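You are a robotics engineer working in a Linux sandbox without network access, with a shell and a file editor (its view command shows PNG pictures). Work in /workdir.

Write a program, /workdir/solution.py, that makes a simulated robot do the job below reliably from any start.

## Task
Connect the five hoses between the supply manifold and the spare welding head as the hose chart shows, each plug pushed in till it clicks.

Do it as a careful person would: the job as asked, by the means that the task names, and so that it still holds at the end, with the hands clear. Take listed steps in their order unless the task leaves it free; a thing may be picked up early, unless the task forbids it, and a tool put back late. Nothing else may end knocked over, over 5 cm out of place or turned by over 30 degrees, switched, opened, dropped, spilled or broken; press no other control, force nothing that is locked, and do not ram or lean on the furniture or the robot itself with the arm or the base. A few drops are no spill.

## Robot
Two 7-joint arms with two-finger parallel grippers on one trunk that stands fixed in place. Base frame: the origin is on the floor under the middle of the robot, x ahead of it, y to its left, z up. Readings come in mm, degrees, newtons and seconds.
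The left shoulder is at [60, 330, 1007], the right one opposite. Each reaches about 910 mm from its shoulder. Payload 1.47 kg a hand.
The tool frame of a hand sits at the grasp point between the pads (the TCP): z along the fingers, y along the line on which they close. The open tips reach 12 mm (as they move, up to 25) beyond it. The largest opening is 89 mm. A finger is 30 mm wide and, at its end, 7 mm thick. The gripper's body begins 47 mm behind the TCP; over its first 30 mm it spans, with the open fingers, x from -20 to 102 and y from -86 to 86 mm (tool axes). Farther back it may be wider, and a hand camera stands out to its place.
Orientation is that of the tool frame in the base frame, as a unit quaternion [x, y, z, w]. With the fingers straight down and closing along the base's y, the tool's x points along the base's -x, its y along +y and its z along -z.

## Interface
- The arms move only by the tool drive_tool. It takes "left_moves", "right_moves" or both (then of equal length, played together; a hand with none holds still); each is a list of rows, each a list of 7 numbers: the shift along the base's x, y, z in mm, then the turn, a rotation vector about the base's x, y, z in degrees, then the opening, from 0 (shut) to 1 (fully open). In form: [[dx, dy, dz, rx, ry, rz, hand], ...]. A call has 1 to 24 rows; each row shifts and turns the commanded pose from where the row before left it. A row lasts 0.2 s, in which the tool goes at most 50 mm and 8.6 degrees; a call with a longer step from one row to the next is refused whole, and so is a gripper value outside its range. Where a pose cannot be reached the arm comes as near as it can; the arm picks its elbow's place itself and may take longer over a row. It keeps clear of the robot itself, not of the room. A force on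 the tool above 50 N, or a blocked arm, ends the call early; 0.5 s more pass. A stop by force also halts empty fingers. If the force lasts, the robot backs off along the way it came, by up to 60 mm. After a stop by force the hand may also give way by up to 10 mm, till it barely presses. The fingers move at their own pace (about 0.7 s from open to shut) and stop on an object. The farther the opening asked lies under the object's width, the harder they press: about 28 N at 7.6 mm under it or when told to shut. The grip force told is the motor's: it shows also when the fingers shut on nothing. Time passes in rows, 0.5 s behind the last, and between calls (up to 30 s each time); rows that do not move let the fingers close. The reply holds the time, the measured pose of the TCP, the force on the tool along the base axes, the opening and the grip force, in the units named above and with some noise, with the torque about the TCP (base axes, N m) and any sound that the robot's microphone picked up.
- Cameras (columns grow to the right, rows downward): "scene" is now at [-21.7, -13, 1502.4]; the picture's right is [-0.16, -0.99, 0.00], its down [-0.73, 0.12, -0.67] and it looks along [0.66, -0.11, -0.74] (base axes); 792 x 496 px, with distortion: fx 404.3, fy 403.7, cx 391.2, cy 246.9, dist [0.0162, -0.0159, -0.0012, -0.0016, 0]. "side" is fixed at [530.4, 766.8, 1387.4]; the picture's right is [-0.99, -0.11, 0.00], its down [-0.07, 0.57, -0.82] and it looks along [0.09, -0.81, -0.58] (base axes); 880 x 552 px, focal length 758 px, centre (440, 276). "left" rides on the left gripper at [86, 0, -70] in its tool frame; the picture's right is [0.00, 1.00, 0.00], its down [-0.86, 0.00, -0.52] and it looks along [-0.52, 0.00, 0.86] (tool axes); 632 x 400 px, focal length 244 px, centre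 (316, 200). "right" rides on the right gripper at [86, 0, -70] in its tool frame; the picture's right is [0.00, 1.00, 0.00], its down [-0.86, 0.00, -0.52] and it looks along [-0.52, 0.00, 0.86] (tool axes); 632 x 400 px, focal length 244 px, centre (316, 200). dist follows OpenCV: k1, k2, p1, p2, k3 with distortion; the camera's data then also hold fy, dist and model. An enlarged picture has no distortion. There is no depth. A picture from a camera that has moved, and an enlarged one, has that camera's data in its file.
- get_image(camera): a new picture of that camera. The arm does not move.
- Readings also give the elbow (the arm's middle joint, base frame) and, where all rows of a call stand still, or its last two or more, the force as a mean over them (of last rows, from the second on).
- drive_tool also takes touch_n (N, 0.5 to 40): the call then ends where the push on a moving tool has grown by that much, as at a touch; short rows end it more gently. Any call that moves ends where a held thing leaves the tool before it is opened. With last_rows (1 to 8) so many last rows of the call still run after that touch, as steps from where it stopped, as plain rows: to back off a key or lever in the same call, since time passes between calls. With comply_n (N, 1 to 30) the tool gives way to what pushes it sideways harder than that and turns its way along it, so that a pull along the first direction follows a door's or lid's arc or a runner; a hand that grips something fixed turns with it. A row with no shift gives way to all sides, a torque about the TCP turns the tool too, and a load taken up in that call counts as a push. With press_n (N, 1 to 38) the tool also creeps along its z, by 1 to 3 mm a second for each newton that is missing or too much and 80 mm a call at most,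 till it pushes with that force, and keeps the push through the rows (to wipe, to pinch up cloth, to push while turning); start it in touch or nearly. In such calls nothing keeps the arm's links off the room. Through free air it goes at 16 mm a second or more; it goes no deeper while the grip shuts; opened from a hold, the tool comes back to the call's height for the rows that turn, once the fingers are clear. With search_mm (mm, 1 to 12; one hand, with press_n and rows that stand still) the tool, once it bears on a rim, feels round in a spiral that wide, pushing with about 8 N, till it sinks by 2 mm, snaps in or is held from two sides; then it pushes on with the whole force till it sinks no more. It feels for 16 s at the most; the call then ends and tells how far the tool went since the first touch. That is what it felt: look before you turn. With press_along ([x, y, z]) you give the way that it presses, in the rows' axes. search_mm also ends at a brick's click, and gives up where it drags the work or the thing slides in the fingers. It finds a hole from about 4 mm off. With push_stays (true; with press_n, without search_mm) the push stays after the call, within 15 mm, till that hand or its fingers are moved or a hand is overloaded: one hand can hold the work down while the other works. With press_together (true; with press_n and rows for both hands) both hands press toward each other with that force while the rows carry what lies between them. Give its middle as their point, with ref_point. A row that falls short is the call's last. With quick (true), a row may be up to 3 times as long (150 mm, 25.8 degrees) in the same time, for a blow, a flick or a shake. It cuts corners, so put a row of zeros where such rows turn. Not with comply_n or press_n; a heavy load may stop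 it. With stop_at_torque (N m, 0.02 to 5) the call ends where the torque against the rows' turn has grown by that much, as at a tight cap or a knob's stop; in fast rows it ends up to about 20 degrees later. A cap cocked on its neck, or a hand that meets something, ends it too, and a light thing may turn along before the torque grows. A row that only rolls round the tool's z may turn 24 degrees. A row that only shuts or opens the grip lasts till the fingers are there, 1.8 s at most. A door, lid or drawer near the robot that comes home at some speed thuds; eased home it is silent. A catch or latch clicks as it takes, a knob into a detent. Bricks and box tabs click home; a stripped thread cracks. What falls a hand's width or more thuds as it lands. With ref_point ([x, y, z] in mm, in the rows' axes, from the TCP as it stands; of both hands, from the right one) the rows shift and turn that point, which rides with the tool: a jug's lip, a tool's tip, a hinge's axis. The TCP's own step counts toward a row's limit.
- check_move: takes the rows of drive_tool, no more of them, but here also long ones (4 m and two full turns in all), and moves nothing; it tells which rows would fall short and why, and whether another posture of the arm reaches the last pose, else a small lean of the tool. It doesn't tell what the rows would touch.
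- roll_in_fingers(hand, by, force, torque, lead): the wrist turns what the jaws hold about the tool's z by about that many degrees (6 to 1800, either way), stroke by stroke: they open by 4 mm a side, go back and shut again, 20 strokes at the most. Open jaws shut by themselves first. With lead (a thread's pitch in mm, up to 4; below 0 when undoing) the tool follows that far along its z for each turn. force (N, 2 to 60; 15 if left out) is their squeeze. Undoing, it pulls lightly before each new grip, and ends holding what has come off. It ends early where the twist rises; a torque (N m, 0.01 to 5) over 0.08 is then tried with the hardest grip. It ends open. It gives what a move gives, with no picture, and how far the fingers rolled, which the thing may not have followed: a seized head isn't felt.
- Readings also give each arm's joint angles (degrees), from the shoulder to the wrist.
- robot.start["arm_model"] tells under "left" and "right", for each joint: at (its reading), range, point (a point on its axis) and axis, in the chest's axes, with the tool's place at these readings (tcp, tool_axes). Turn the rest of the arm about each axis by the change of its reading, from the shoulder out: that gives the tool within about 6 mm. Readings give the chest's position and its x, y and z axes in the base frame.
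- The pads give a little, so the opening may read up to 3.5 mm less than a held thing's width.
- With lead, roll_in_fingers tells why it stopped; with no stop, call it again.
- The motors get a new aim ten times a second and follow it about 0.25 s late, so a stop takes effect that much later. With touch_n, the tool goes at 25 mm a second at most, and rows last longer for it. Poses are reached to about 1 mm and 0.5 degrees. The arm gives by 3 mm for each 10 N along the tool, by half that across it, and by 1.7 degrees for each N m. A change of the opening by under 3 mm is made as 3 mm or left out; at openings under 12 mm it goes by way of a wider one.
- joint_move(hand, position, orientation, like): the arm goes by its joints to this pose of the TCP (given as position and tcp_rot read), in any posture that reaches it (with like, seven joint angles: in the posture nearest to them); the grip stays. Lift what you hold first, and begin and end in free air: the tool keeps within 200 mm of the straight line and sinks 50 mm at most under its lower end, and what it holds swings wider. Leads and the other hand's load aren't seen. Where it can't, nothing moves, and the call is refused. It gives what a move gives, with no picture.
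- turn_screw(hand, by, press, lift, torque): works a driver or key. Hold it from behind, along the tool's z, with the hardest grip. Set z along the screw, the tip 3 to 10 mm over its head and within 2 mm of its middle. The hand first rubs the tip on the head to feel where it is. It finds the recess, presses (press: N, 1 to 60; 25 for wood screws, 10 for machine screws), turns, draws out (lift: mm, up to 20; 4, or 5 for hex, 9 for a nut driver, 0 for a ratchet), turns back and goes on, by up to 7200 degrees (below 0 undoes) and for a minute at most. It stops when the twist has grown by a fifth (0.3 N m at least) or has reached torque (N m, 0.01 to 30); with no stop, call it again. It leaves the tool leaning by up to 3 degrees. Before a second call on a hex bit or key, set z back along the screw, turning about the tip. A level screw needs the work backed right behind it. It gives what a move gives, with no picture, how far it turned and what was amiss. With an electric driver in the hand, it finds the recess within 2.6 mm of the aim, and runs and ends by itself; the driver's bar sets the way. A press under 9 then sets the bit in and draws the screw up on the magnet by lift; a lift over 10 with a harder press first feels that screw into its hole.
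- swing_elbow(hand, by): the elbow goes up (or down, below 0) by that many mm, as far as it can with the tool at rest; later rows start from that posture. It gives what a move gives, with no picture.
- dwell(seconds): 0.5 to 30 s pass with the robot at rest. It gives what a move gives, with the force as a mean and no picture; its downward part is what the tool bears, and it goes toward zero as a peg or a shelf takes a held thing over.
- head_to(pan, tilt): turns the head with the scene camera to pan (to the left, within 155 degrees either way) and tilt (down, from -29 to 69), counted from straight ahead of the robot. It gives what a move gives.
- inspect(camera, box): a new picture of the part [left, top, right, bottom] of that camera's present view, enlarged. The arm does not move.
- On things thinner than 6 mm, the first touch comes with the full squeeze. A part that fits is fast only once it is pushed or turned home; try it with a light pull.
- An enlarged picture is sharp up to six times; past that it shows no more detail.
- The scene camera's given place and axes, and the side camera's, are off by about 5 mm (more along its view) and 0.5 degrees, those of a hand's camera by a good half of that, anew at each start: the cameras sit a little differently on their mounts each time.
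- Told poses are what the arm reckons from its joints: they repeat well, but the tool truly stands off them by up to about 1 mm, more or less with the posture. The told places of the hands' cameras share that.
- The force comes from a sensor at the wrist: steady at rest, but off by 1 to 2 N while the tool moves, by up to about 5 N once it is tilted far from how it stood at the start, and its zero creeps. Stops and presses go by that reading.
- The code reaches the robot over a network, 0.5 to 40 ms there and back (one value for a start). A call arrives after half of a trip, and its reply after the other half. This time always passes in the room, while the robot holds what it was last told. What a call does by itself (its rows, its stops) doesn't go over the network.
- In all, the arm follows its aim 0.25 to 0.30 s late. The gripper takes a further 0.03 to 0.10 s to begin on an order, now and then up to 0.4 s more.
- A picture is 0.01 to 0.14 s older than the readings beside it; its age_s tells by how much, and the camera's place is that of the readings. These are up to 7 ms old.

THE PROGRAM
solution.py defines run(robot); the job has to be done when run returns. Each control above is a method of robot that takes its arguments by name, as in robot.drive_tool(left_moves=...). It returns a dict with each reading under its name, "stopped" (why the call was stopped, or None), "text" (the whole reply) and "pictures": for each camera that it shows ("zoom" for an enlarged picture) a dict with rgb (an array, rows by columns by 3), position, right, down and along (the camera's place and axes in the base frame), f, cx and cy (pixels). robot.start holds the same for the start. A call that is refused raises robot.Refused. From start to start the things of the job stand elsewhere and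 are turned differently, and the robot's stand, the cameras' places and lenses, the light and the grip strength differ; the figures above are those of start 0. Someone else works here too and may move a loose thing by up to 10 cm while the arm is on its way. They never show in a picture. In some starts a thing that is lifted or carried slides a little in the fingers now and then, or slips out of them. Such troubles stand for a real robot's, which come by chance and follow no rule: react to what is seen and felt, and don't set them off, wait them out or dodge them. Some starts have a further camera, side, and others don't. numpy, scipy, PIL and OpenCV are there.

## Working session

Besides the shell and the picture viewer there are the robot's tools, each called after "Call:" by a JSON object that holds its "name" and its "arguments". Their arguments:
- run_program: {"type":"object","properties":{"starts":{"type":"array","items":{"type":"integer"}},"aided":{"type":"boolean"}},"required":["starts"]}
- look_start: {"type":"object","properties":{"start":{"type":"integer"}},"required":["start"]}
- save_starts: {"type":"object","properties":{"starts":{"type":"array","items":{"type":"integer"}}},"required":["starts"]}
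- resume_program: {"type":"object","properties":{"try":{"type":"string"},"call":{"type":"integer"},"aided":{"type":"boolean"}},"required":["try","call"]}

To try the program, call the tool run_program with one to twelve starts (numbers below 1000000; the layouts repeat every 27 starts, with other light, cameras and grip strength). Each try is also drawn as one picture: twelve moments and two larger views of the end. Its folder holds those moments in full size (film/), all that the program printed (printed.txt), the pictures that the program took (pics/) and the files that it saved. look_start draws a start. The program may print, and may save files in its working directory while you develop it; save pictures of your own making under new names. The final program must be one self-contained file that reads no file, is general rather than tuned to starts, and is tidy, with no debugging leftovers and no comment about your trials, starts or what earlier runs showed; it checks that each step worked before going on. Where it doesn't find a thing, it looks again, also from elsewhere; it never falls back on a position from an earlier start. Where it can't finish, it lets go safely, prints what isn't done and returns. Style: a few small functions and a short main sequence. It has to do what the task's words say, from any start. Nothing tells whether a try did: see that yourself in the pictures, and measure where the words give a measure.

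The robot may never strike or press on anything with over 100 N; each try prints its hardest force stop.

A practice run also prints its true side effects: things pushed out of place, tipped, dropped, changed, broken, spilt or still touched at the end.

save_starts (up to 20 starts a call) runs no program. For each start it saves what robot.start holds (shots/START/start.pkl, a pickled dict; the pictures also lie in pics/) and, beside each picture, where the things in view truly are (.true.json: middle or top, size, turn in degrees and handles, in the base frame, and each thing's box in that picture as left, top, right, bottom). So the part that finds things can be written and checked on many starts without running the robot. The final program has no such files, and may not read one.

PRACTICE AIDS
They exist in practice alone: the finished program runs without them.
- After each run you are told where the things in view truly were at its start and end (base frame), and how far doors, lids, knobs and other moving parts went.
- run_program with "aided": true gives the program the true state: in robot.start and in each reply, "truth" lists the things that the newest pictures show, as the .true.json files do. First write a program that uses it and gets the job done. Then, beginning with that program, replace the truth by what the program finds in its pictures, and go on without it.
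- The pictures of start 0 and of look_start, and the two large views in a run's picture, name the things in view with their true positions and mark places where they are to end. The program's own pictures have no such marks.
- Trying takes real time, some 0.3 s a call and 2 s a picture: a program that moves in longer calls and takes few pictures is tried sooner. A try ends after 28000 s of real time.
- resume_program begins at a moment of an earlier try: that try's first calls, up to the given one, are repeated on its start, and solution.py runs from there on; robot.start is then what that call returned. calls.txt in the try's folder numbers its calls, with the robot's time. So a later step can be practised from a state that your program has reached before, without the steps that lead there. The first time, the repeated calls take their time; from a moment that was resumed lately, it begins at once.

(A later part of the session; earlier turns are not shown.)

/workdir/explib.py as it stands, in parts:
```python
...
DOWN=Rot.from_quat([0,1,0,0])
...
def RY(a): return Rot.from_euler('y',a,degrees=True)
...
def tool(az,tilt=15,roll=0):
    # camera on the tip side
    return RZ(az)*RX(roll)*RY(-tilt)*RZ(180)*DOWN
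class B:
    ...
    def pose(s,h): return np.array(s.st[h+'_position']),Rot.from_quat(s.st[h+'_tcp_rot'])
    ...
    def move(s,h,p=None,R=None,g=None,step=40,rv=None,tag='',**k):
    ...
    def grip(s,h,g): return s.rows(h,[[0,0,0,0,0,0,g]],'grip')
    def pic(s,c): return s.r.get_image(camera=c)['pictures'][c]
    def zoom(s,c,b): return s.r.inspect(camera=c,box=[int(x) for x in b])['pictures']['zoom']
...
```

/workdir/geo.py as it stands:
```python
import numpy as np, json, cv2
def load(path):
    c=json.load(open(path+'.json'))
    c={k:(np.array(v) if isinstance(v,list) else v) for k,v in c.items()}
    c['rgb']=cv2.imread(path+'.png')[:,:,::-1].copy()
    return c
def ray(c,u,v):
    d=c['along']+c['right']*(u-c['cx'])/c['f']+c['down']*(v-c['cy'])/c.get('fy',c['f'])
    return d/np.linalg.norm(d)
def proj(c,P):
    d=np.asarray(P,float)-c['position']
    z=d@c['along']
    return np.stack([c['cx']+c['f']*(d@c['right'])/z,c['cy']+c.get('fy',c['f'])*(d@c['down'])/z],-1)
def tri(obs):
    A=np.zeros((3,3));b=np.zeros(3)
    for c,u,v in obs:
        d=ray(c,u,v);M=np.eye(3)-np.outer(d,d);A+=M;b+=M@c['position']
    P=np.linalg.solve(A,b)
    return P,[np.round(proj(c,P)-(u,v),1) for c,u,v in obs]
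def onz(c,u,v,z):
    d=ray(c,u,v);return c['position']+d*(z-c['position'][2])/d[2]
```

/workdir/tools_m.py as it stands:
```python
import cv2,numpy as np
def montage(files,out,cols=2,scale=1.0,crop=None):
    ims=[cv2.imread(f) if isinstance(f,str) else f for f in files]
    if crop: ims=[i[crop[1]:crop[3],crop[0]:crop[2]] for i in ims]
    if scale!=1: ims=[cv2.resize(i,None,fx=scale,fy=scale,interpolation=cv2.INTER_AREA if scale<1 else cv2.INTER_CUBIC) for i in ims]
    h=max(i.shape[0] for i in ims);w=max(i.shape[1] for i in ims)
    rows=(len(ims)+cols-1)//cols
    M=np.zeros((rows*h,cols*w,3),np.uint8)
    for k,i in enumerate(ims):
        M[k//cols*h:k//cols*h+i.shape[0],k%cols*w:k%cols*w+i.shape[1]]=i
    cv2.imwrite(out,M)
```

```bash
cd /workdir; head -14 runs/009_start0/printed.txt | cut -c1-220; ls runs/009_start0/pics | tail -4; tail -3 runs/009_start0/calls.txt
```

```text
 32.2 left [688.7, 220.5, 820.6] F [0.0, 0.0, -0.1] T [0.01, 0.02, -0.02] gap 13.9 rot [  0.2 -15.4   0. ] []
ins 34.8 left [702.0, 219.8, 819.0] F [-1.1, 0.2, -1.5] T [0.01, 0.09, 0.0] gap 13.9 rot [  0.1 -15.1   0.1] ['stopped in row 10 (left hand): the force on the tool changed by as much as was asked; the commanded pose now 
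grip 35.8 left [703.0, 220.2, 820.3] F [-0.2, -0.1, 0.2] T [0.02, -0.02, -0.01] gap 21.7 rot [  0.1 -15.1  -0.2] []
 36.5 left [696.4, 220.2, 813.7] F [0.1, -0.1, 0.4] T [0.03, 0.02, 0.01] gap 21.7 rot [ -0.  -15.1  -0.2] []
grip 37.5 left [696.1, 220.0, 813.6] F [-0.8, -0.5, 0.4] T [0.03, 0.02, 0.0] gap 13.9 rot [ -0.  -15.1  -0.2] []
ins 38.6 left [696.1, 219.9, 813.6] F [-6.1, 0.3, 2.2] T [0.02, 0.05, 0.02] gap 13.9 rot [  0.1 -14.9  -0.2] []
ins 39.8 left [696.4, 220.0, 813.7] F [-11.7, 0.1, 4.0] T [0.02, 0.11, 0.01] gap 13.9 rot [ -0.  -14.7  -0.3] []
ins 40.9 left [697.4, 219.8, 813.7] F [-16.0, 0.4, 5.1] T [0.04, 0.11, 0.02] gap 13.9 rot [  0.1 -14.6  -0.2] []
ins 42.1 left [698.1, 220.0, 813.8] F [-19.0, 0.6, 6.4] T [0.04, 0.12, 0.02] gap 13.9 rot [ -0.  -14.4  -0.2] []
ins 43.2 left [701.9, 220.0, 813.7] F [-13.0, 0.0, 4.0] T [0.04, 0.16, 0.01] gap 13.9 rot [ -0.  -14.5  -0.2] ['heard: snap']
ins 44.4 left [702.0, 220.0, 813.7] F [-17.3, 0.3, 5.5] T [0.05, 0.18, 0.02] gap 13.9 rot [ -0.  -14.4  -0.2] []
ins 45.5 left [702.1, 220.0, 813.8] F [-22.9, 0.8, 7.4] T [0.05, 0.23, 0.04] gap 13.9 rot [  0.1 -14.1  -0.1] []
ins 46.7 left [702.2, 220.0, 813.9] F [-28.4, 0.5, 9.5] T [0.04, 0.31, 0.04] gap 13.9 rot [ -0.  -13.9  -0.2] []
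ins 47.9 left [702.6, 219.9, 814.2] F [-33.3, 1.1, 11.5] T [0.06, 0.39, 0.03] gap 13.9 rot [ -0.2 -13.6  -0.1] []
064_side.json
064_side.png
065_zoom.json
065_zoom.png
51 61.1 s drive_tool
52 61.1 s get_image
53 61.1 s inspect
```

```bash
cd /workdir; cat > exp.py <<'E'
def tr(b,name,cam='scene'):
    r=b.r.get_image(camera=cam)
    print('   truth',[(t['centre'],t.get('tilt')) for t in r['truth'] if t['name'].startswith(name)])
def run(robot):
    b=B(robot)
    b.move('left',[400,450,1000],DOWN)
    az=96.5
    a=np.array([np.cos(np.radians(az)),np.sin(np.radians(az)),0])
    R=tool(az,0)
    c=np.array([525,23,747.])
    p=c-a*(29+70)+[0,0,19]
    b.move('right',p+[0,0,60],R,g=22/89)
    b.move('right',p,R,step=10)
    b.zoom('right',[236,150,396,280])
    b.grip('right',0)
    b.move('right',p+[0,0,200],step=20)
    tr(b,'yellow','side');b.pic('right')
    b.move('right',[520,-60,1000],tool(45,0),step=20)
    for i in range(3):
        tr(b,'yellow','side');robot.dwell(seconds=0.5)
    b.pic('right')
    b.move('right',p+[20,0,4],R,step=20)
    b.grip('right',30/89)
    b.move('right',p+[20,0,100],R,step=20)
    tr(b,'yellow','side')
    az=60.5
    a=np.array([np.cos(np.radians(az)),np.sin(np.radians(az)),0])
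    c=np.array([634,-102,747.]);R=tool(az+58,15)
    az=118.5;a=np.array([np.cos(np.radians(az)),np.sin(np.radians(az)),0])
    p=c-a*16+[0,0,21.5]
    b.move('right',p+[0,0,60],R,g=30/89)
    b.move('right',p,R,step=10)
    b.grip('right',0)
    b.move('right',[560,-150,1100],tool(90,15),step=25)
    tr(b,'red','side')
    b.move('right',[520,-150,1350],tool(90,15),step=25)
    for i in range(8):
        tr(b,'red','side');robot.dwell(seconds=0.5)
    b.pic('scene')
    b.move('right',[520,-150,1250],tool(90,60),step=25)
    for i in range(3):
        tr(b,'red','side');robot.dwell(seconds=0.5)
    b.pic('scene')
E
cat explib.py exp.py > solution.py
```

```text
(no output)
```

Call:
{"name": "run_program", "arguments": {"starts": [0], "aided": true}}

```text
start 0: the program ran to its end; ended at 46 s after 51 calls; force stops 0; side effects: red hose a is still touched; picture: runs/010_start0/film.png
truly, at the start (base frame, mm): blue hose middle [695.0, 156.0, 746.0]; blue hose plug middle [771.0, 22.0, 747.0], turned -30.0 degrees; blue hose plug middle [731.0, 43.0, 747.0], turned 149.0 degrees; red hose middle [672.0, -244.0, 744.0]; red hose plug middle [634.0, -102.0, 747.0], turned -150.0 degrees; red hose plug middle [673.0, -79.0, 747.0], turned 37.0 degrees; green hose middle [630.0, 154.0, 744.0]; green hose plug middle [686.0, -1.0, 747.0], turned -36.0 degrees; green hose plug middle [641.0, -11.0, 747.0], turned -126.0 degrees; yellow hose middle [570.0, -135.0, 744.0]; yellow hose plug middle [525.0, 23.0, 747.0], turned 48.0 degrees; yellow hose plug middle [570.0, 29.0, 747.0], turned 151.0 degrees; white hose middle [781.0, -374.0, 744.0]; white hose plug middle [625.0, -425.0, 747.0], turned -92.0 degrees; white hose plug middle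 [617.0, -380.0, 747.0], turned 100.0 degrees
truly, at the end (base frame, mm): blue hose middle [695.0, 156.0, 746.0]; blue hose plug middle [771.0, 22.0, 747.0], turned -30.0 degrees; blue hose plug middle [731.0, 43.0, 747.0], turned 149.0 degrees; red hose middle [450.0, -181.0, 1006.0]; red hose plug middle [520.0, -123.0, 1245.0], turned 89.0 degrees; red hose plug middle [497.0, -254.0, 756.0], turned 61.0 degrees; green hose middle [630.0, 154.0, 744.0]; green hose plug middle [686.0, -1.0, 747.0], turned -36.0 degrees; green hose plug middle [641.0, -11.0, 747.0], turned -126.0 degrees; yellow hose middle [530.0, -132.0, 745.0]; yellow hose plug middle [550.0, 27.0, 747.0], turned 83.0 degrees; yellow hose plug middle [582.0, 22.0, 749.0], turned -145.0 degrees; white hose middle [781.0, -374.0, 744.0]; white hose plug middle [625.0, -425.0, 747.0], turned -92.0 degrees; white hose plug middle [617.0, -380.0, 747.0], turned 100.0 degrees
0.0, 960.0], 75), ([581.0, 39.0, 748.0], 77)]
 18.4 right [557.3, -75.1, 771.3] F [1.1, 0.2, 2.2] T [0.04, 0.0, -0.02] gap 5.6 rot [ 0.   0.4 96.3] []
grip 19.6 right [556.4, -75.3, 770.7] F [0.8, 0.8, 2.1] T [0.0, 0.02, -0.02] gap 29.4 rot [ 0.   0.3 96.3] []
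 21.2 right [556.3, -74.5, 865.8] F [0.1, 0.1, 0.0] T [-0.01, 0.02, 0.01] gap 29.4 rot [-0.1  0.  96.5] []
   truth [([530.0, -132.0, 745.0], None), ([550.0, 27.0, 747.0], 90), ([582.0, 22.0, 749.0], 95)]
 23.4 right [641.6, -116.6, 828.4] F [0.0, 0.2, 0.0] T [-0.02, 0.0, 0.0] gap 29.4 rot [ 15.6  -9.1 117.7] []
 25.3 right [641.4, -115.7, 768.2] F [0.2, 0.1, 0.0] T [-0.02, 0.04, 0.01] gap 29.4 rot [ 15.6  -9.1 117.7] []
grip 26.3 right [641.5, -115.5, 768.4] F [0.0, 0.1, 0.1] T [-0.02, 0.01, 0.01] gap 13.9 rot [ 15.7  -9.1 117.7] []
 29.8 right [559.9, -150.7, 1100.9] F [0.0, 0.2, -0.3] T [0.01, -0.01, 0.0] gap 13.9 rot [ 11.7 -11.6  89.8] []
   truth [([548.0, -222.0, 897.0], None), ([560.0, -135.0, 1080.0], 90), ([685.0, -113.0, 747.0], 90)]
 32.8 right [532.3, -151.3, 1277.2] F [0.0, 0.2, -0.4] T [0.01, 0.0, 0.0] gap 13.9 rot [ 11.6 -11.9  89.1] ['right hand out of reach, approached as far as the arm can: row 8 (row 8: the arm is stretched; short by 4.0 mm']
   truth [([477.0, -225.0, 1040.0], None), ([532.0, -135.0, 1256.0], 90), ([500.0, -259.0, 760.0], 25)]
   truth [([477.0, -225.0, 1040.0], None), ([532.0, -135.0, 1256.0], 90), ([500.0, -259.0, 760.0], 24)]
   truth [([477.0, -225.0, 1040.0], None), ([532.0, -135.0, 1256.0], 90), ([500.0, -259.0, 760.0], 24)]
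   truth [([477.0, -225.0, 1040.0], None), ([532.0, -135.0, 1256.0], 90), ([500.0, -259.0, 760.0], 24)]
   truth [([477.0, -225.0, 1040.0], None), ([532.0, -135.0, 1256.0], 90), ([500.0, -259.0, 760.0], 24)]
   truth [([477.0, -225.0, 1040.0], None), ([532.0, -135.0, 1256.0], 90), ([500.0, -259.0, 760.0], 24)]
   truth [([477.0, -225.0, 1040.0], None), ([532.0, -135.0, 1256.0], 90), ([500.0, -259.0, 760.0], 24)]
   truth [([477.0, -225.0, 1040.0], None), ([532.0, -135.0, 1256.0], 90), ([500.0, -259.0, 760.0], 24)]
 43.1 right [520.3, -148.7, 1249.6] F [-0.5, 0.0, -0.7] T [0.05, -0.03, -0.06] gap 13.9 rot [ 46.4 -46.6  81.1] []
   truth [([449.0, -181.0, 1006.0], None), ([520.0, -123.0, 1245.0], 135), ([496.0, -254.0, 756.0], 49)]
   truth [([449.0, -182.0, 1006.0], None), ([520.0, -123.0, 1245.0], 135), ([496.0, -255.0, 756.0], 48)]
   truth [([450.0, -181.0, 1006.0], None), ([520.0, -123.0, 1245.0], 135), ([497.0, -254.0, 756.0], 48)]
```

```bash
cd /workdir; head -14 runs/010_start0/printed.txt | cut -c1-170;python3 -c "
from tools_m import *
import glob
fs=sorted(glob.glob('runs/010_start0/pics/*.png'))[4:]
L=lambda k:[cv2.resize(cv2.imread(f),(632,400)) for f in fs if k in f]
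s=L('side')
montage([s[0],s[3],L('right')[1],s[5],s[13],L('scene')[0]],'tmp/a.png',cols=3,scale=0.8)
"
```

```text
 2.0 left [399.3, 450.1, 1000.0] F [0.1, -0.3, 0.0] T [0.06, 0.01, 0.0] gap 88.7 rot [  0.    0.2 179.9] []
 4.9 right [536.1, -75.4, 825.7] F [0.1, 0.2, 0.0] T [-0.03, 0.01, 0.0] gap 22.0 rot [-0.3  0.3 96.6] []
 6.6 right [536.1, -75.3, 766.3] F [0.0, 0.2, 0.2] T [-0.02, 0.01, 0.0] gap 21.7 rot [ 0.1 -0.3 96.6] []
grip 7.6 right [535.9, -75.1, 766.3] F [0.1, 0.1, 0.1] T [-0.03, 0.0, 0.0] gap 5.6 rot [ 0.1 -0.3 96.3] []
 10.2 right [535.3, -75.5, 965.9] F [0.5, 0.3, -0.4] T [-0.05, 0.01, 0.0] gap 5.6 rot [ 0.1 -0.3 96.3] []
   truth [([549.0, -124.0, 850.0], None), ([523.0, 21.0, 925.0], 74), ([588.0, 40.0, 748.0], 81)]
 12.2 right [520.2, -59.6, 1000.6] F [0.3, 0.1, -0.4] T [-0.01, 0.01, -0.01] gap 5.6 rot [-0.  -0.4 45.3] []
   truth [([483.0, -89.0, 875.0], None), ([588.0, 9.0, 960.0], 75), ([581.0, 39.0, 748.0], 77)]
   truth [([483.0, -90.0, 875.0], None), ([589.0, 9.0, 960.0], 75), ([581.0, 39.0, 748.0], 77)]
   truth [([483.0, -89.0, 875.0], None), ([588.0, 10.0, 960.0], 75), ([581.0, 39.0, 748.0], 77)]
 18.4 right [557.3, -75.1, 771.3] F [1.1, 0.2, 2.2] T [0.04, 0.0, -0.02] gap 5.6 rot [ 0.   0.4 96.3] []
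grip 19.6 right [556.4, -75.3, 770.7] F [0.8, 0.8, 2.1] T [0.0, 0.02, -0.02] gap 29.4 rot [ 0.   0.3 96.3] []
 21.2 right [556.3, -74.5, 865.8] F [0.1, 0.1, 0.0] T [-0.01, 0.02, 0.01] gap 29.4 rot [-0.1  0.  96.5] []
   truth [([530.0, -132.0, 745.0], None), ([550.0, 27.0, 747.0], 90), ([582.0, 22.0, 749.0], 95)]
```

View /workdir/tmp/a.png

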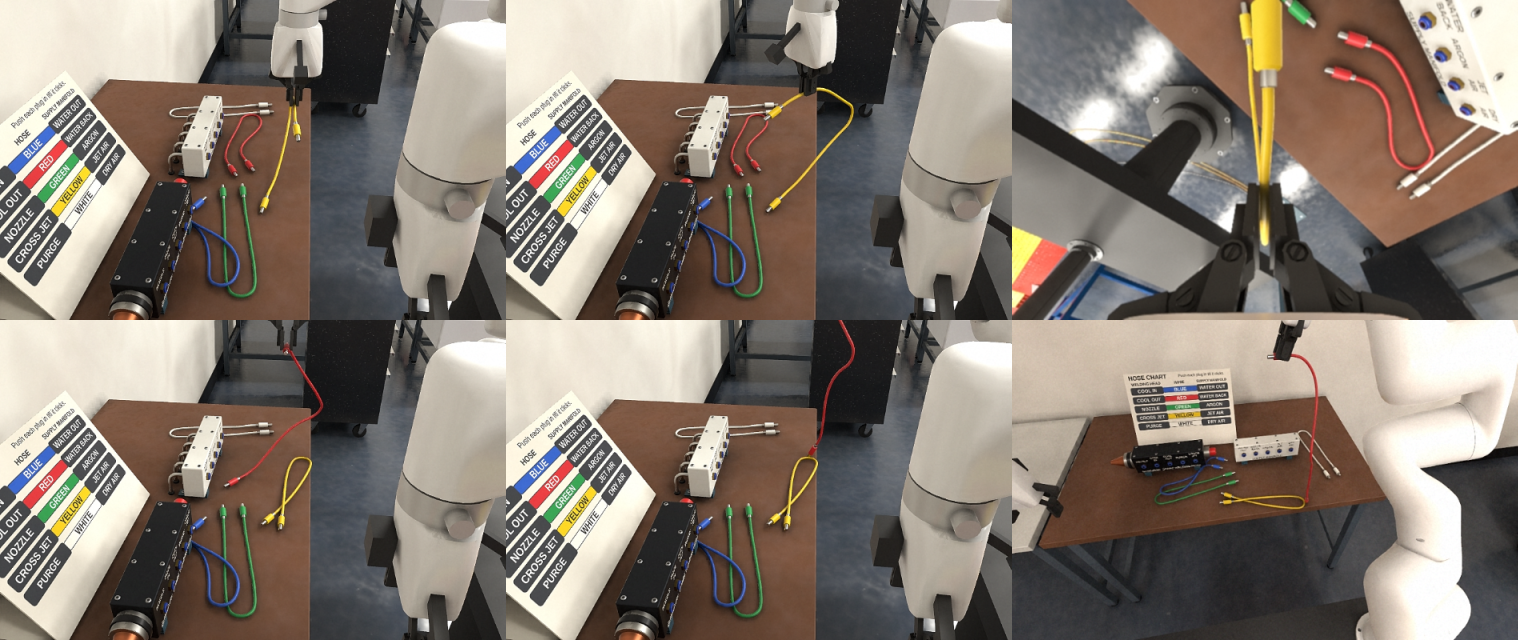

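```bash
cd /workdir; cat > exp.py <<'E'
def tr(b,name,cam='scene'):
    r=b.r.get_image(camera=cam)
    T=[(t['centre'],t.get('tilt')) for t in r['truth'] if t['name'].startswith(name)]
    print('   truth',T);return T
def q(b,h): print('      q',np.round(b.st[h+'_joint angles']).astype(int).tolist(),b.st[h+'_elbow'])
def run(robot):
    b=B(robot)
    b.move('left',[360,400,1000],rv=[0,0,90]);b.move('left',[340,480,1000],tool(0,0))
    b.move('right',[360,-400,1000],rv=[0,0,-90]);b.move('right',[340,-480,1000],tool(0,0))
    q(b,'left');q(b,'right')
    robot.head_to(pan=0,tilt=50)
    b.pic('scene')
    az=96.5
    a=np.array([np.cos(np.radians(az)),np.sin(np.radians(az)),0])
    R=tool(az,0)
    c=np.array([525,23,747.])
    p=c-a*(29+70)+[0,0,19]
    b.move('right',p+[0,0,90],R,g=22/89)
    b.move('right',p,R,step=15)
    b.grip('right',0)
    b.move('right',p+[0,0,120],step=20)
    b.move('right',[520,-20,920],tool(0,0),step=20);q(b,'right')
    b.move('right',[520,-20,920],RY(-10)*tool(0,0,70),step=20);q(b,'right')
    T=tr(b,'yellow hose plug','side');b.pic('right')
    c=np.array(max(T,key=lambda t:t[0][2])[0])
    R=tool(0,30,-25)
    p=c-R.apply([5,0,10])
    b.move('left',p-R.apply([0,0,90])+[0,80,0],R,g=40/89);q(b,'left')
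    b.pic('left')
    b.move('left',p-R.apply([0,0,50]),R,step=20);q(b,'left')
    b.pic('left');b.pic('side')
    b.move('left',p,R,step=10);q(b,'left')
    b.pic('left');b.pic('side');b.pic('scene');b.pic('right')
    b.grip('left',0)
    b.grip('right',40/89)
    b.move('right',b.pose('right')[0]-b.pose('right')[1].apply([0,0,100]),step=20)
    b.zoom('left',[236,150,396,280]);b.pic('right')
    tr(b,'yellow hose plug','side')
E
cat explib.py exp.py > solution.py
```

```text
(no output)
```

Call:
{"name": "run_program", "arguments": {"starts": [0], "aided": true}}

```text
start 0: the program ran to its end; ended at 37 s after 30 calls; force stops 0; side effects: yellow hose a is still touched; picture: runs/011_start0/film.png
truly, at the start (base frame, mm): blue hose middle [695.0, 156.0, 746.0]; blue hose plug middle [771.0, 22.0, 747.0], turned -30.0 degrees; blue hose plug middle [731.0, 43.0, 747.0], turned 149.0 degrees; red hose middle [672.0, -244.0, 744.0]; red hose plug middle [634.0, -102.0, 747.0], turned -150.0 degrees; red hose plug middle [673.0, -79.0, 747.0], turned 37.0 degrees; green hose middle [630.0, 154.0, 744.0]; green hose plug middle [686.0, -1.0, 747.0], turned -36.0 degrees; green hose plug middle [641.0, -11.0, 747.0], turned -126.0 degrees; yellow hose middle [570.0, -135.0, 744.0]; yellow hose plug middle [525.0, 23.0, 747.0], turned 48.0 degrees; yellow hose plug middle [570.0, 29.0, 747.0], turned 151.0 degrees; white hose middle [781.0, -374.0, 744.0]; white hose plug middle [625.0, -425.0, 747.0], turned -92.0 degrees; white hose plug middle [617.0, -380.0, 747.0], turned 100.0 degrees
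truly, at the end (base frame, mm): blue hose middle [695.0, 156.0, 746.0]; blue hose plug middle [771.0, 22.0, 747.0], turned -30.0 degrees; blue hose plug middle [731.0, 43.0, 747.0], turned 149.0 degrees; red hose middle [672.0, -244.0, 744.0]; red hose plug middle [634.0, -102.0, 747.0], turned -150.0 degrees; red hose plug middle [673.0, -79.0, 747.0], turned 37.0 degrees; green hose middle [630.0, 154.0, 744.0]; green hose plug middle [686.0, -1.0, 747.0], turned 2.0 degrees; green hose plug middle [641.0, -11.0, 747.0], turned -168.0 degrees; yellow hose middle [459.0, -12.0, 824.0]; yellow hose plug middle [620.0, -4.0, 912.0], turned 88.0 degrees; yellow hose plug middle [604.0, 51.0, 747.0], turned 114.0 degrees; white hose middle [781.0, -374.0, 744.0]; white hose plug middle [625.0, -425.0, 747.0], turned -92.0 degrees; white hose plug middle [617.0, -380.0, 747.0], turned 100.0 degrees; hose chart middle [978.0, 158.0, 873.0], turned -92.0 degrees
 3.0 left [359.6, 399.6, 1000.5] F [-0.2, -0.1, 0.1] T [0.02, -0.03, -0.01] gap 88.7 rot [ -0.1  -0.1 -90.1] []
 5.9 left [341.3, 479.6, 1000.6] F [-0.1, -0.2, 0.2] T [0.03, -0.02, 0.0] gap 88.7 rot [-0.2  0.   0.3] []
 8.9 right [359.1, -399.8, 1000.6] F [0.0, 0.4, 0.1] T [-0.03, -0.01, 0.01] gap 88.7 rot [-0.1  0.  90.1] []
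 11.8 right [340.0, -480.6, 998.9] F [0.1, 0.3, -0.1] T [-0.04, 0.02, 0.0] gap 88.7 rot [ 0.3 -0.1 -0.2] []
      q [14, -39, -34, 139, -21, 76, -8] [-77.0, 395.9, 1262.9]
      q [11, -38, -32, 140, -19, 74, -10] [-74.9, -384.0, 1267.1]
 16.2 right [537.3, -74.5, 856.1] F [0.4, 0.0, 0.4] T [0.01, 0.05, -0.01] gap 21.7 rot [ 0.   0.1 96.5] []
 18.1 right [535.4, -75.7, 765.6] F [0.1, 0.1, 0.8] T [-0.01, 0.02, 0.0] gap 22.0 rot [-0.4 -0.3 96.6] []
grip 19.1 right [535.3, -75.7, 765.5] F [0.0, 0.2, 0.0] T [-0.03, 0.0, 0.0] gap 5.6 rot [-0.4 -0.3 96.6] []
 21.0 right [536.2, -75.5, 885.8] F [0.2, 0.0, -0.7] T [-0.02, 0.01, 0.0] gap 5.6 rot [-0.4 -0.1 96.5] []
 24.2 right [520.4, -19.4, 920.2] F [-0.2, 0.1, -0.2] T [-0.02, -0.02, -0.01] gap 5.6 rot [-0.1 -0.3  0.1] []
      q [62, 21, -33, 101, 13, 61, 25] [152.9, -212.2, 1264.0]
 26.8 right [520.4, -20.3, 920.3] F [0.0, -0.3, -0.9] T [0.1, 0.01, 0.01] gap 5.6 rot [69.9 -8.6  6.1] []
      q [34, 17, -21, 125, 94, 69, -58] [183.2, -271.1, 1272.0]
   truth [([620.0, -3.0, 912.0], 84), ([604.0, 51.0, 747.0], 90)]
 29.6 left [565.2, 112.9, 988.2] F [0.0, 0.2, 0.3] T [0.02, 0.03, -0.01] gap 39.7 rot [-23.8 -29.2   6.4] []
      q [46, -4, -23, 134, 24, 15, 8] [91.9, 326.1, 1302.9]
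 31.4 left [586.7, 19.0, 957.8] F [0.0, 0.5, 0.4] T [0.0, 0.02, -0.02] gap 39.7 rot [-24.9 -29.9   6.5] []
      q [50, 10, -18, 124, 31, 9, 12] [137.0, 262.9, 1287.2]
 33.2 left [609.3, -1.2, 917.3] F [-0.2, -0.2, 0.4] T [0.05, 0.0, 0.02] gap 39.7 rot [-24.4 -29.4   6.5] []
      q [48, 20, -15, 117, 41, 8, 4] [167.9, 230.0, 1266.1]
grip 34.5 left [609.1, -1.1, 917.2] F [-0.3, -0.2, 0.2] T [0.03, 0.0, 0.01] gap 13.6 rot [-24.3 -29.4   6.5] []
grip 35.6 right [520.7, -20.4, 920.4] F [0.1, 0.1, 0.0] T [0.01, 0.01, 0.01] gap 39.7 rot [69.9 -8.6  6.1] []
 37.2 right [515.1, -114.5, 953.7] F [0.0, -0.1, -0.3] T [0.05, 0.01, -0.02] gap 39.7 rot [69.9 -8.6  6.1] []
   truth [([620.0, -4.0, 912.0], 85), ([604.0, 51.0, 747.0], 90)]
```

```bash
cd /workdir; head -12 runs/011_start0/printed.txt | cut -c1-190;python3 -c "
from tools_m import *
import glob
fs=sorted(glob.glob('runs/011_start0/pics/*.png'))[4:]
L=lambda k:[cv2.resize(cv2.imread(f),(632,400)) for f in fs if k in f]
s=L('side');l=L('left')
montage([L('scene')[-2],s[2],L('scene')[-1],l[1],l[2],L('zoom')[0]],'tmp/a.png',cols=3,scale=0.8)
"
```

```text
 3.0 left [359.6, 399.6, 1000.5] F [-0.2, -0.1, 0.1] T [0.02, -0.03, -0.01] gap 88.7 rot [ -0.1  -0.1 -90.1] []
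 5.9 left [341.3, 479.6, 1000.6] F [-0.1, -0.2, 0.2] T [0.03, -0.02, 0.0] gap 88.7 rot [-0.2  0.   0.3] []
 8.9 right [359.1, -399.8, 1000.6] F [0.0, 0.4, 0.1] T [-0.03, -0.01, 0.01] gap 88.7 rot [-0.1  0.  90.1] []
 11.8 right [340.0, -480.6, 998.9] F [0.1, 0.3, -0.1] T [-0.04, 0.02, 0.0] gap 88.7 rot [ 0.3 -0.1 -0.2] []
      q [14, -39, -34, 139, -21, 76, -8] [-77.0, 395.9, 1262.9]
      q [11, -38, -32, 140, -19, 74, -10] [-74.9, -384.0, 1267.1]
 16.2 right [537.3, -74.5, 856.1] F [0.4, 0.0, 0.4] T [0.01, 0.05, -0.01] gap 21.7 rot [ 0.   0.1 96.5] []
 18.1 right [535.4, -75.7, 765.6] F [0.1, 0.1, 0.8] T [-0.01, 0.02, 0.0] gap 22.0 rot [-0.4 -0.3 96.6] []
grip 19.1 right [535.3, -75.7, 765.5] F [0.0, 0.2, 0.0] T [-0.03, 0.0, 0.0] gap 5.6 rot [-0.4 -0.3 96.6] []
 21.0 right [536.2, -75.5, 885.8] F [0.2, 0.0, -0.7] T [-0.02, 0.01, 0.0] gap 5.6 rot [-0.4 -0.1 96.5] []
 24.2 right [520.4, -19.4, 920.2] F [-0.2, 0.1, -0.2] T [-0.02, -0.02, -0.01] gap 5.6 rot [-0.1 -0.3  0.1] []
      q [62, 21, -33, 101, 13, 61, 25] [152.9, -212.2, 1264.0]
```

View /workdir/tmp/a.png

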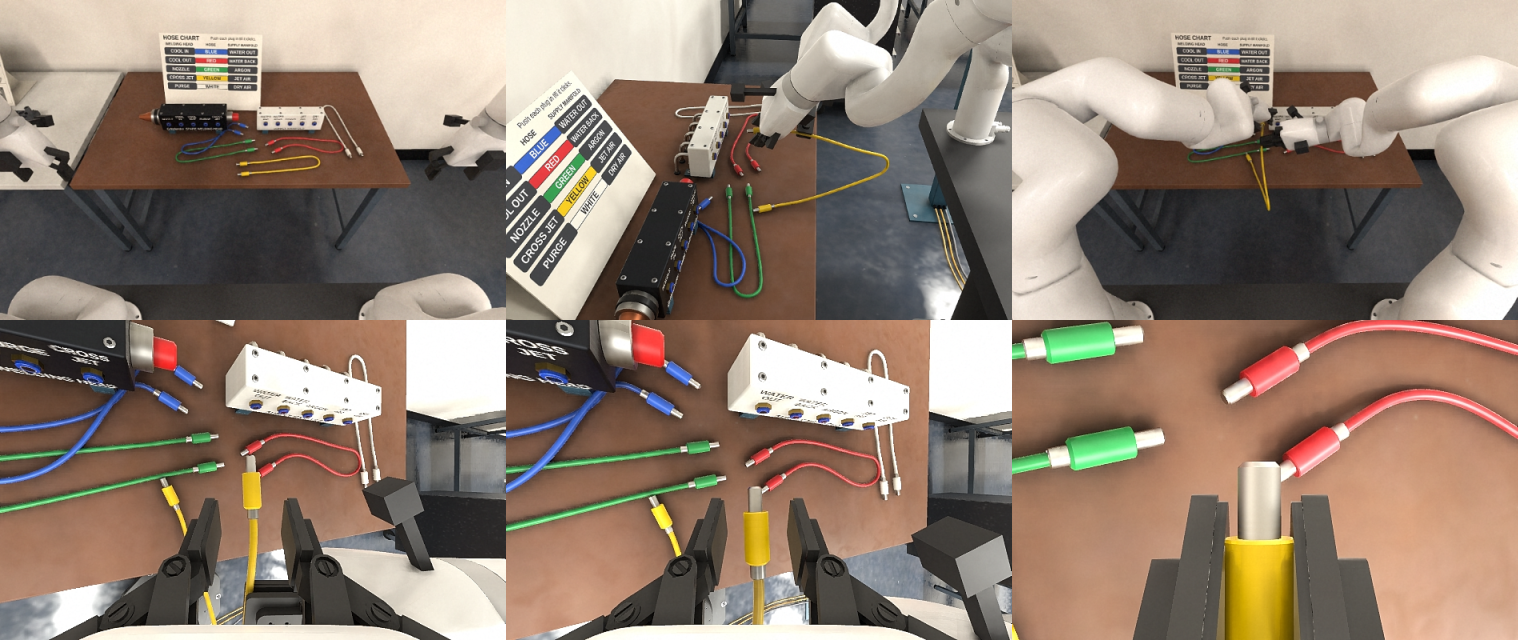

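```bash
cd /workdir; cat > exp.py <<'E'
def run(robot):
    b=B(robot)
    b.say=lambda *a:None
    b.move('left',[360,400,1000],rv=[0,0,90]);b.move('left',[340,480,1000],tool(0,0))
    b.move('right',[360,-400,1000],rv=[0,0,-90]);b.move('right',[340,-480,1000],tool(0,0))
    robot.head_to(pan=0,tilt=50)
    b.pic('scene')
    b.zoom('scene',[140,140,420,315]);b.zoom('scene',[372,140,652,315])
    b.move('left',[560,270,900],tool(0,30));b.pic('left');b.zoom('left',[166,0,466,190])
    b.move('left',[580,220,850],tool(-80,0),g=20/89);b.pic('left')
    b.move('left',[340,480,1000],tool(0,0))
    b.move('right',[590,-130,900],tool(0,30));b.pic('right');b.zoom('right',[166,0,466,190])
    b.move('right',[590,-130,850],tool(90,0),g=20/89);b.pic('right')
    b.move('right',[700,-420,850],tool(165,0));b.pic('right')
E
cat explib.py exp.py > solution.py
```

```text
(no output)
```

Call:
{"name": "run_program", "arguments": {"starts": [2,3,4,7,8,14,17,19]}}

```text
start 2: the program ran to its end; ended at 31 s after 21 calls; force stops 0; side effects: none; picture: runs/012_start2/film.png
truly, at the start (base frame, mm): blue hose middle [700.0, 157.0, 744.0]; blue hose plug middle [788.0, 16.0, 747.0], turned 5.0 degrees; blue hose plug middle [742.0, 11.0, 747.0], turned -173.0 degrees; red hose middle [594.0, -140.0, 744.0]; red hose plug middle [595.0, 25.0, 747.0], turned 117.0 degrees; red hose plug middle [641.0, 18.0, 747.0], turned 60.0 degrees; green hose middle [698.0, 242.0, 746.0]; green hose plug middle [688.0, 74.0, 747.0], turned -3.0 degrees; green hose plug middle [649.0, 100.0, 747.0], turned 125.0 degrees; yellow hose middle [675.0, -256.0, 745.0]; yellow hose plug middle [655.0, -93.0, 747.0], turned -1.0 degrees; yellow hose plug middle [692.0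, -93.0, 747.0], turned 0.0 degrees; white hose middle [739.0, -340.0, 744.0]; white hose plug middle [608.0, -442.0, 747.0], turned 124.0 degrees; white hose plug middle [585.0, -395.0, 747.0], turned 26.0 degrees
truly, at the end (base frame, mm): blue hose middle [700.0, 157.0, 744.0]; blue hose plug middle [788.0, 16.0, 747.0], turned 5.0 degrees; blue hose plug middle [742.0, 11.0, 747.0], turned -173.0 degrees; red hose middle [594.0, -140.0, 744.0]; red hose plug middle [595.0, 25.0, 747.0], turned 117.0 degrees; red hose plug middle [641.0, 18.0, 747.0], turned 60.0 degrees; green hose middle [698.0, 242.0, 746.0]; green hose plug middle [688.0, 74.0, 747.0], turned -3.0 degrees; green hose plug middle [649.0, 100.0, 747.0], turned 125.0 degrees; yellow hose middle [675.0, -256.0, 745.0]; yellow hose plug middle [655.0, -93.0, 747.0], turned -1.0 degrees; yellow hose plug middle [692.0, -93.0, 747.0], turned 0.0 degrees; white hose middle [739.0, -340.0, 744.0]; white hose plug middle [608.0, -442.0, 747.0], turned 124.0 degrees; white hose plug middle [585.0, -395.0, 747.0], turned 26.0 degrees

start 3: the program ran to its end; ended at 30 s after 21 calls; force stops 0; side effects: none; picture: runs/012_start3/film.png
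truly, at the start (base frame, mm): blue hose middle [701.0, 126.0, 744.0]; blue hose plug middle [803.0, 14.0, 747.0], turned -19.0 degrees; blue hose plug middle [759.0, 28.0, 747.0], turned 163.0 degrees; red hose middle [702.0, -197.0, 744.0]; red hose plug middle [641.0, -57.0, 747.0], turned -147.0 degrees; red hose plug middle [679.0, -31.0, 747.0], turned 38.0 degrees; green hose middle [554.0, 305.0, 744.0]; green hose plug middle [597.0, 146.0, 747.0], turned -35.0 degrees; green hose plug middle [551.0, 141.0, 747.0], turned -127.0 degrees; yellow hose middle [596.0, -90.0, 744.0]; yellow hose plug middle [631.0, 55.0, 747.0], turned 177.0 degrees; yellow hose plug middle [677.0, 54.0, 747.0], turned 1.0 degrees; white hose middle [729.0, -350.0, 744.0]; white hose plug middle [602.0, -452.0, 747.0], turned -74.0 degrees; white hose plug middle [576.0, -414.0, 747.0], turned -86.0 degrees
truly, at the end (base frame, mm): blue hose middle [701.0, 126.0, 744.0]; blue hose plug middle [803.0, 14.0, 747.0], turned -19.0 degrees; blue hose plug middle [759.0, 28.0, 747.0], turned 163.0 degrees; red hose middle [702.0, -197.0, 744.0]; red hose plug middle [641.0, -57.0, 747.0], turned -147.0 degrees; red hose plug middle [679.0, -31.0, 747.0], turned 38.0 degrees; green hose middle [554.0, 305.0, 744.0]; green hose plug middle [597.0, 146.0, 747.0], turned -35.0 degrees; green hose plug middle [551.0, 141.0, 747.0], turned -127.0 degrees; yellow hose middle [596.0, -90.0, 744.0]; yellow hose plug middle [631.0, 55.0, 747.0], turned 177.0 degrees; yellow hose plug middle [677.0, 54.0, 747.0], turned 1.0 degrees; white hose middle [729.0, -350.0, 744.0]; white hose plug middle [602.0, -452.0, 747.0], turned -74.0 degrees; white hose plug middle [576.0, -414.0, 747.0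], turned -86.0 degrees

start 4: the program ran to its end; ended at 31 s after 21 calls; force stops 0; side effects: none; picture: runs/012_start4/film.png
truly, at the start (base frame, mm): blue hose middle [659.0, 76.0, 763.0]; blue hose plug middle [735.0, 35.0, 747.0], turned -27.0 degrees; blue hose plug middle [693.0, 58.0, 750.0], turned -38.0 degrees; red hose middle [695.0, -221.0, 744.0]; red hose plug middle [629.0, -72.0, 747.0], turned -172.0 degrees; red hose plug middle [672.0, -55.0, 747.0], turned 175.0 degrees; green hose middle [665.0, 181.0, 744.0]; green hose plug middle [609.0, 26.0, 747.0], turned 154.0 degrees; green hose plug middle [568.0, 48.0, 747.0], turned -28.0 degrees; yellow hose middle [494.0, -171.0, 739.0]; yellow hose plug middle [539.0, -13.0, 747.0], turned -27.0 degrees; yellow hose plug middle [581.0, -32.0, 747.0], turned -25.0 degrees; white hose middle [739.0, -390.0, 744.0]; white hose plug middle [585.0, -448.0, 747.0], turned 136.0 degrees; white hose plug middle [575.0, -404.0, 747.0], turned -109.0 degrees
truly, at the end (base frame, mm): blue hose middle [659.0, 76.0, 763.0]; blue hose plug middle [735.0, 35.0, 747.0], turned -27.0 degrees; blue hose plug middle [693.0, 58.0, 750.0], turned -38.0 degrees; red hose middle [695.0, -221.0, 744.0]; red hose plug middle [629.0, -72.0, 747.0], turned -172.0 degrees; red hose plug middle [672.0, -55.0, 747.0], turned 175.0 degrees; green hose middle [665.0, 181.0, 744.0]; green hose plug middle [609.0, 26.0, 747.0], turned 154.0 degrees; green hose plug middle [568.0, 48.0, 747.0], turned -28.0 degrees; yellow hose middle [494.0, -171.0, 739.0]; yellow hose plug middle [539.0, -13.0, 747.0], turned -27.0 degrees; yellow hose plug middle [581.0, -32.0, 747.0], turned -25.0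 degrees; white hose middle [739.0, -390.0, 744.0]; white hose plug middle [585.0, -448.0, 747.0], turned 136.0 degrees; white hose plug middle [575.0, -404.0, 747.0], turned -109.0 degrees; hose chart middle [934.0, -61.0, 873.0], turned -87.0 degrees

start 7: the program ran to its end; ended at 31 s after 21 calls; force stops 0; side effects: none; picture: runs/012_start7/film.png
truly, at the start (base frame, mm): blue hose middle [601.0, 273.0, 745.0]; blue hose plug middle [671.0, 125.0, 747.0], turned -161.0 degrees; blue hose plug middle [607.0, 106.0, 747.0], turned -175.0 degrees; red hose middle [524.0, -118.0, 743.0]; red hose plug middle [568.0, 41.0, 747.0], turned -24.0 degrees; red hose plug middle [610.0, 22.0, 747.0], turned -24.0 degrees; green hose middle [576.0, 341.0, 746.0]; green hose plug middle [597.0, 177.0, 753.0], turned -9.0 degrees; green hose plug middle [503.0, 184.0, 747.0], turned -18.0 degrees; yellow hose middle [664.0, -151.0, 747.0]; yellow hose plug middle [667.0, -33.0, 747.0], turned 53.0 degrees; yellow hose plug middle [703.0, -4.0, 747.0], turned 38.0 degrees; white hose middle [697.0, -444.0, 744.0]; white hose plug middle [534.0, -423.0, 747.0], turned 115.0 degrees; white hose plug middle [546.0, -379.0, 747.0], turned -143.0 degrees
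truly, at the end (base frame, mm): blue hose middle [601.0, 273.0, 745.0]; blue hose plug middle [671.0, 125.0, 747.0], turned -161.0 degrees; blue hose plug middle [607.0, 106.0, 747.0], turned -175.0 degrees; red hose middle [524.0, -118.0, 743.0]; red hose plug middle [568.0, 41.0, 747.0], turned -24.0 degrees; red hose plug middle [610.0, 22.0, 747.0], turned -24.0 degrees; green hose middle [576.0, 341.0, 746.0]; green hose plug middle [597.0, 177.0, 753.0], turned -9.0 degrees; green hose plug middle [503.0, 184.0, 747.0], turned -18.0 degrees; yellow hose middle [664.0, -151.0, 747.0]; yellow hose plug middle [667.0, -33.0, 747.0], turned 53.0 degrees; yellow hose plug middle [703.0, -4.0, 747.0], turned 38.0 degrees; white hose middle [697.0, -444.0, 744.0]; white hose plug middle [534.0, -423.0, 747.0], turned 115.0 degrees; white hose plug middle [546.0, -379.0, 747.0], turned -143.0 degrees

start 8: the program ran to its end; ended at 32 s after 21 calls; force stops 0; side effects: none; picture: runs/012_start8/film.png
truly, at the start (base frame, mm): blue hose middle [691.0, 295.0, 769.0]; blue hose plug middle [685.0, 135.0, 747.0], turned -16.0 degrees; blue hose plug middle [640.0, 147.0, 747.0], turned -16.0 degrees; red hose middle [526.0, -129.0, 744.0]; red hose plug middle [545.0, 35.0, 747.0], turned -12.0 degrees; red hose plug middle [589.0, 23.0, 747.0], turned -2.0 degrees; green hose middle [624.0, 332.0, 744.0]; green hose plug middle [583.0, 172.0, 747.0], turned 170.0 degrees; green hose plug middle [540.0, 190.0, 747.0], turned -117.0 degrees; yellow hose middle [681.0, -100.0, 744.0]; yellow hose plug middle [651.0, 62.0, 747.0], turned 42.0 degrees; yellow hose plug middle [697.0, 63.0, 747.0], turned 145.0 degrees; white hose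 middle [771.0, -376.0, 744.0]; white hose plug middle [630.0, -460.0, 747.0], turned 153.0 degrees; white hose plug middle [612.0, -418.0, 747.0], turned -104.0 degrees
truly, at the end (base frame, mm): blue hose middle [691.0, 295.0, 769.0]; blue hose plug middle [685.0, 135.0, 747.0], turned -16.0 degrees; blue hose plug middle [640.0, 147.0, 747.0], turned -16.0 degrees; red hose middle [526.0, -129.0, 744.0]; red hose plug middle [545.0, 35.0, 747.0], turned -12.0 degrees; red hose plug middle [589.0, 23.0, 747.0], turned -2.0 degrees; green hose middle [624.0, 332.0, 744.0]; green hose plug middle [583.0, 172.0, 747.0], turned 170.0 degrees; green hose plug middle [540.0, 190.0, 747.0], turned -117.0 degrees; yellow hose middle [681.0, -100.0, 744.0]; yellow hose plug middle [651.0, 62.0, 747.0], turned 42.0 degrees; yellow hose plug middle [697.0, 63.0, 747.0], turned 145.0 degrees; white hose middle [771.0, -376.0, 744.0]; white hose plug middle [630.0, -460.0, 747.0], turned 153.0 degrees; white hose plug middle [612.0, -418.0, 747.0], turned -104.0 degrees

start 14: the program ran to its end; ended at 32 s after 21 calls; force stops 0; side effects: none; picture: runs/012_start14/film.png
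truly, at the start (base frame, mm): blue hose middle [568.0, 277.0, 746.0]; blue hose plug middle [698.0, 172.0, 747.0], turned 75.0 degrees; blue hose plug middle [635.0, 122.0, 747.0], turned 72.0 degrees; red hose middle [714.0, -246.0, 744.0]; red hose plug middle [656.0, -102.0, 747.0], turned -152.0 degrees; red hose plug middle [696.0, -80.0, 747.0], turned 33.0 degrees; green hose middle [591.0, 225.0, 745.0]; green hose plug middle [572.0, 62.0, 747.0], turned 164.0 degrees; green hose plug middle [513.0, 76.0, 747.0], turned 69.0 degrees; yellow hose middle [625.0, -109.0, 744.0]; yellow hose plug middle [619.0, 42.0, 747.0], turned -168.0 degrees; yellow hose plug middle [663.0, 53.0, 747.0], turned 16.0 degrees; white hose middle [744.0, -408.0, 744.0]; white hose plug middle [582.0, -435.0, 747.0], turned -119.0 degrees; white hose plug middle [581.0, -390.0, 747.0], turned 126.0 degrees
truly, at the end (base frame, mm): blue hose middle [568.0, 277.0, 746.0]; blue hose plug middle [698.0, 172.0, 747.0], turned 75.0 degrees; blue hose plug middle [635.0, 122.0, 747.0], turned 72.0 degrees; red hose middle [714.0, -246.0, 744.0]; red hose plug middle [656.0, -102.0, 747.0], turned -152.0 degrees; red hose plug middle [696.0, -80.0, 747.0], turned 33.0 degrees; green hose middle [591.0, 225.0, 745.0]; green hose plug middle [572.0, 62.0, 747.0], turned 164.0 degrees; green hose plug middle [513.0, 76.0, 747.0], turned 69.0 degrees; yellow hose middle [625.0, -109.0, 744.0]; yellow hose plug middle [619.0, 42.0, 747.0], turned -168.0 degrees; yellow hose plug middle [663.0, 53.0, 747.0], turned 16.0 degrees; white hose middle [744.0, -408.0, 744.0]; white hose plug middle [582.0, -435.0, 747.0], turned -119.0 degrees; white hose plug middle [581.0, -390.0,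 747.0], turned 126.0 degrees

start 17: the program ran to its end; ended at 31 s after 21 calls; force stops 0; side effects: none; picture: runs/012_start17/film.png
truly, at the start (base frame, mm): blue hose middle [708.0, 357.0, 745.0]; blue hose plug middle [694.0, 191.0, 747.0], turned 171.0 degrees; blue hose plug middle [680.0, 202.0, 747.0], turned 179.0 degrees; red hose middle [713.0, -209.0, 786.0]; red hose plug middle [653.0, -84.0, 747.0], turned 32.0 degrees; red hose plug middle [693.0, -60.0, 747.0], turned 31.0 degrees; green hose middle [653.0, 316.0, 746.0]; green hose plug middle [583.0, 173.0, 749.0], turned 123.0 degrees; green hose plug middle [556.0, 186.0, 747.0], turned 141.0 degrees; yellow hose middle [626.0, -225.0, 744.0]; yellow hose plug middle [538.0, -85.0, 747.0], turned 152.0 degrees; yellow hose plug middle [581.0, -66.0, 747.0], turned 89.0 degrees; white hose middle [700.0, -384.0, 744.0]; white hose plug middle [544.0, -436.0, 747.0], turned -132.0 degrees; white hose plug middle [535.0, -390.0, 747.0], turned 165.0 degrees
truly, at the end (base frame, mm): blue hose middle [708.0, 357.0, 745.0]; blue hose plug middle [694.0, 191.0, 747.0], turned 171.0 degrees; blue hose plug middle [680.0, 202.0, 747.0], turned 179.0 degrees; red hose middle [713.0, -209.0, 786.0]; red hose plug middle [653.0, -84.0, 747.0], turned 32.0 degrees; red hose plug middle [693.0, -60.0, 747.0], turned 31.0 degrees; green hose middle [653.0, 316.0, 746.0]; green hose plug middle [583.0, 173.0, 749.0], turned 123.0 degrees; green hose plug middle [556.0, 186.0, 747.0], turned 141.0 degrees; yellow hose middle [626.0, -225.0, 744.0]; yellow hose plug middle [538.0, -85.0, 747.0], turned 152.0 degrees; yellow hose plug middle [581.0, -66.0, 747.0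], turned 89.0 degrees; white hose middle [700.0, -384.0, 744.0]; white hose plug middle [544.0, -436.0, 747.0], turned -132.0 degrees; white hose plug middle [535.0, -390.0, 747.0], turned 165.0 degrees

start 19: the program ran to its end; ended at 30 s after 21 calls; force stops 0; side effects: none; picture: runs/012_start19/film.png
truly, at the start (base frame, mm): blue hose middle [612.0, 336.0, 744.0]; blue hose plug middle [663.0, 179.0, 747.0], turned -130.0 degrees; blue hose plug middle [618.0, 171.0, 747.0], turned -27.0 degrees; red hose middle [686.0, -54.0, 745.0]; red hose plug middle [637.0, 54.0, 747.0], turned 5.0 degrees; red hose plug middle [683.0, 58.0, 747.0], turned -175.0 degrees; green hose middle [526.0, 213.0, 744.0]; green hose plug middle [572.0, 55.0, 747.0], turned -132.0 degrees; green hose plug middle [526.0, 48.0, 747.0], turned -29.0 degrees; yellow hose middle [701.0, -172.0, 750.0]; yellow hose plug middle [653.0, -32.0, 748.0], turned 24.0 degrees; yellow hose plug middle [691.0, -7.0, 747.0], turned 11.0 degrees; white hose middle [719.0, -346.0, 744.0]; white hose plug middle [575.0, -426.0, 747.0], turned -90.0 degrees; white hose plug middle [558.0, -383.0, 747.0], turned 136.0 degrees
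truly, at the end (base frame, mm): blue hose middle [612.0, 336.0, 744.0]; blue hose plug middle [663.0, 179.0, 747.0], turned -130.0 degrees; blue hose plug middle [618.0, 171.0, 747.0], turned -27.0 degrees; red hose middle [686.0, -54.0, 745.0]; red hose plug middle [637.0, 54.0, 747.0], turned 5.0 degrees; red hose plug middle [683.0, 58.0, 747.0], turned -175.0 degrees; green hose middle [526.0, 213.0, 744.0]; green hose plug middle [572.0, 55.0, 747.0], turned -132.0 degrees; green hose plug middle [526.0, 48.0, 747.0], turned -29.0 degrees; yellow hose middle [701.0, -172.0, 750.0]; yellow hose plug middle [653.0, -32.0, 748.0], turned 24.0 degrees; yellow hose plug middle [691.0, -7.0, 747.0], turned 11.0 degrees; white hose middle [719.0, -346.0, 744.0]; white hose plug middle [575.0, -426.0, 747.0], turned -90.0 degrees; white hose plug middle [558.0, -383.0, 747.0], turned 136.0 degrees
```

```bash
cd /workdir; ls runs/012_start2/pics/*.png | xargs -n1 basename | tr '\n' ' '; cat > tmp/ortho.py <<'E'
import sys;sys.path.insert(0,'/workdir')
from geo import *
from tools_m import *
import glob
outs=[]
for s in [2,3,4,7,8,14,17,19]:
    z=sorted(glob.glob(f'runs/012_start{s}/pics/*zoom.png'))[:2]
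    X,Y=np.meshgrid(np.arange(900,450,-1.),np.arange(520,-560,-1.),indexing='ij')
    P=np.stack([X,Y,X*0+745],-1);im=np.zeros(X.shape+(3,),np.uint8)
    for f,m in zip(z,(Y>=0,Y<0)):
        c=load(f[:-4]);p=proj(c,P).astype(np.float32)
        w=cv2.remap(c['rgb'],p[...,0]-.5,p[...,1]-.5,cv2.INTER_LINEAR);im[m]=w[m]
    outs.append(im[:,:,::-1])
montage(outs,'tmp/a.png',cols=2,scale=0.72)
E
python3 tmp/ortho.py
```

```text
000_left.png 000_right.png 000_scene.png 000_side.png 008_scene.png 009_zoom.png 010_zoom.png 012_left.png 013_zoom.png 016_left.png 020_right.png 021_zoom.png 023_right.png 026_right.png 
```

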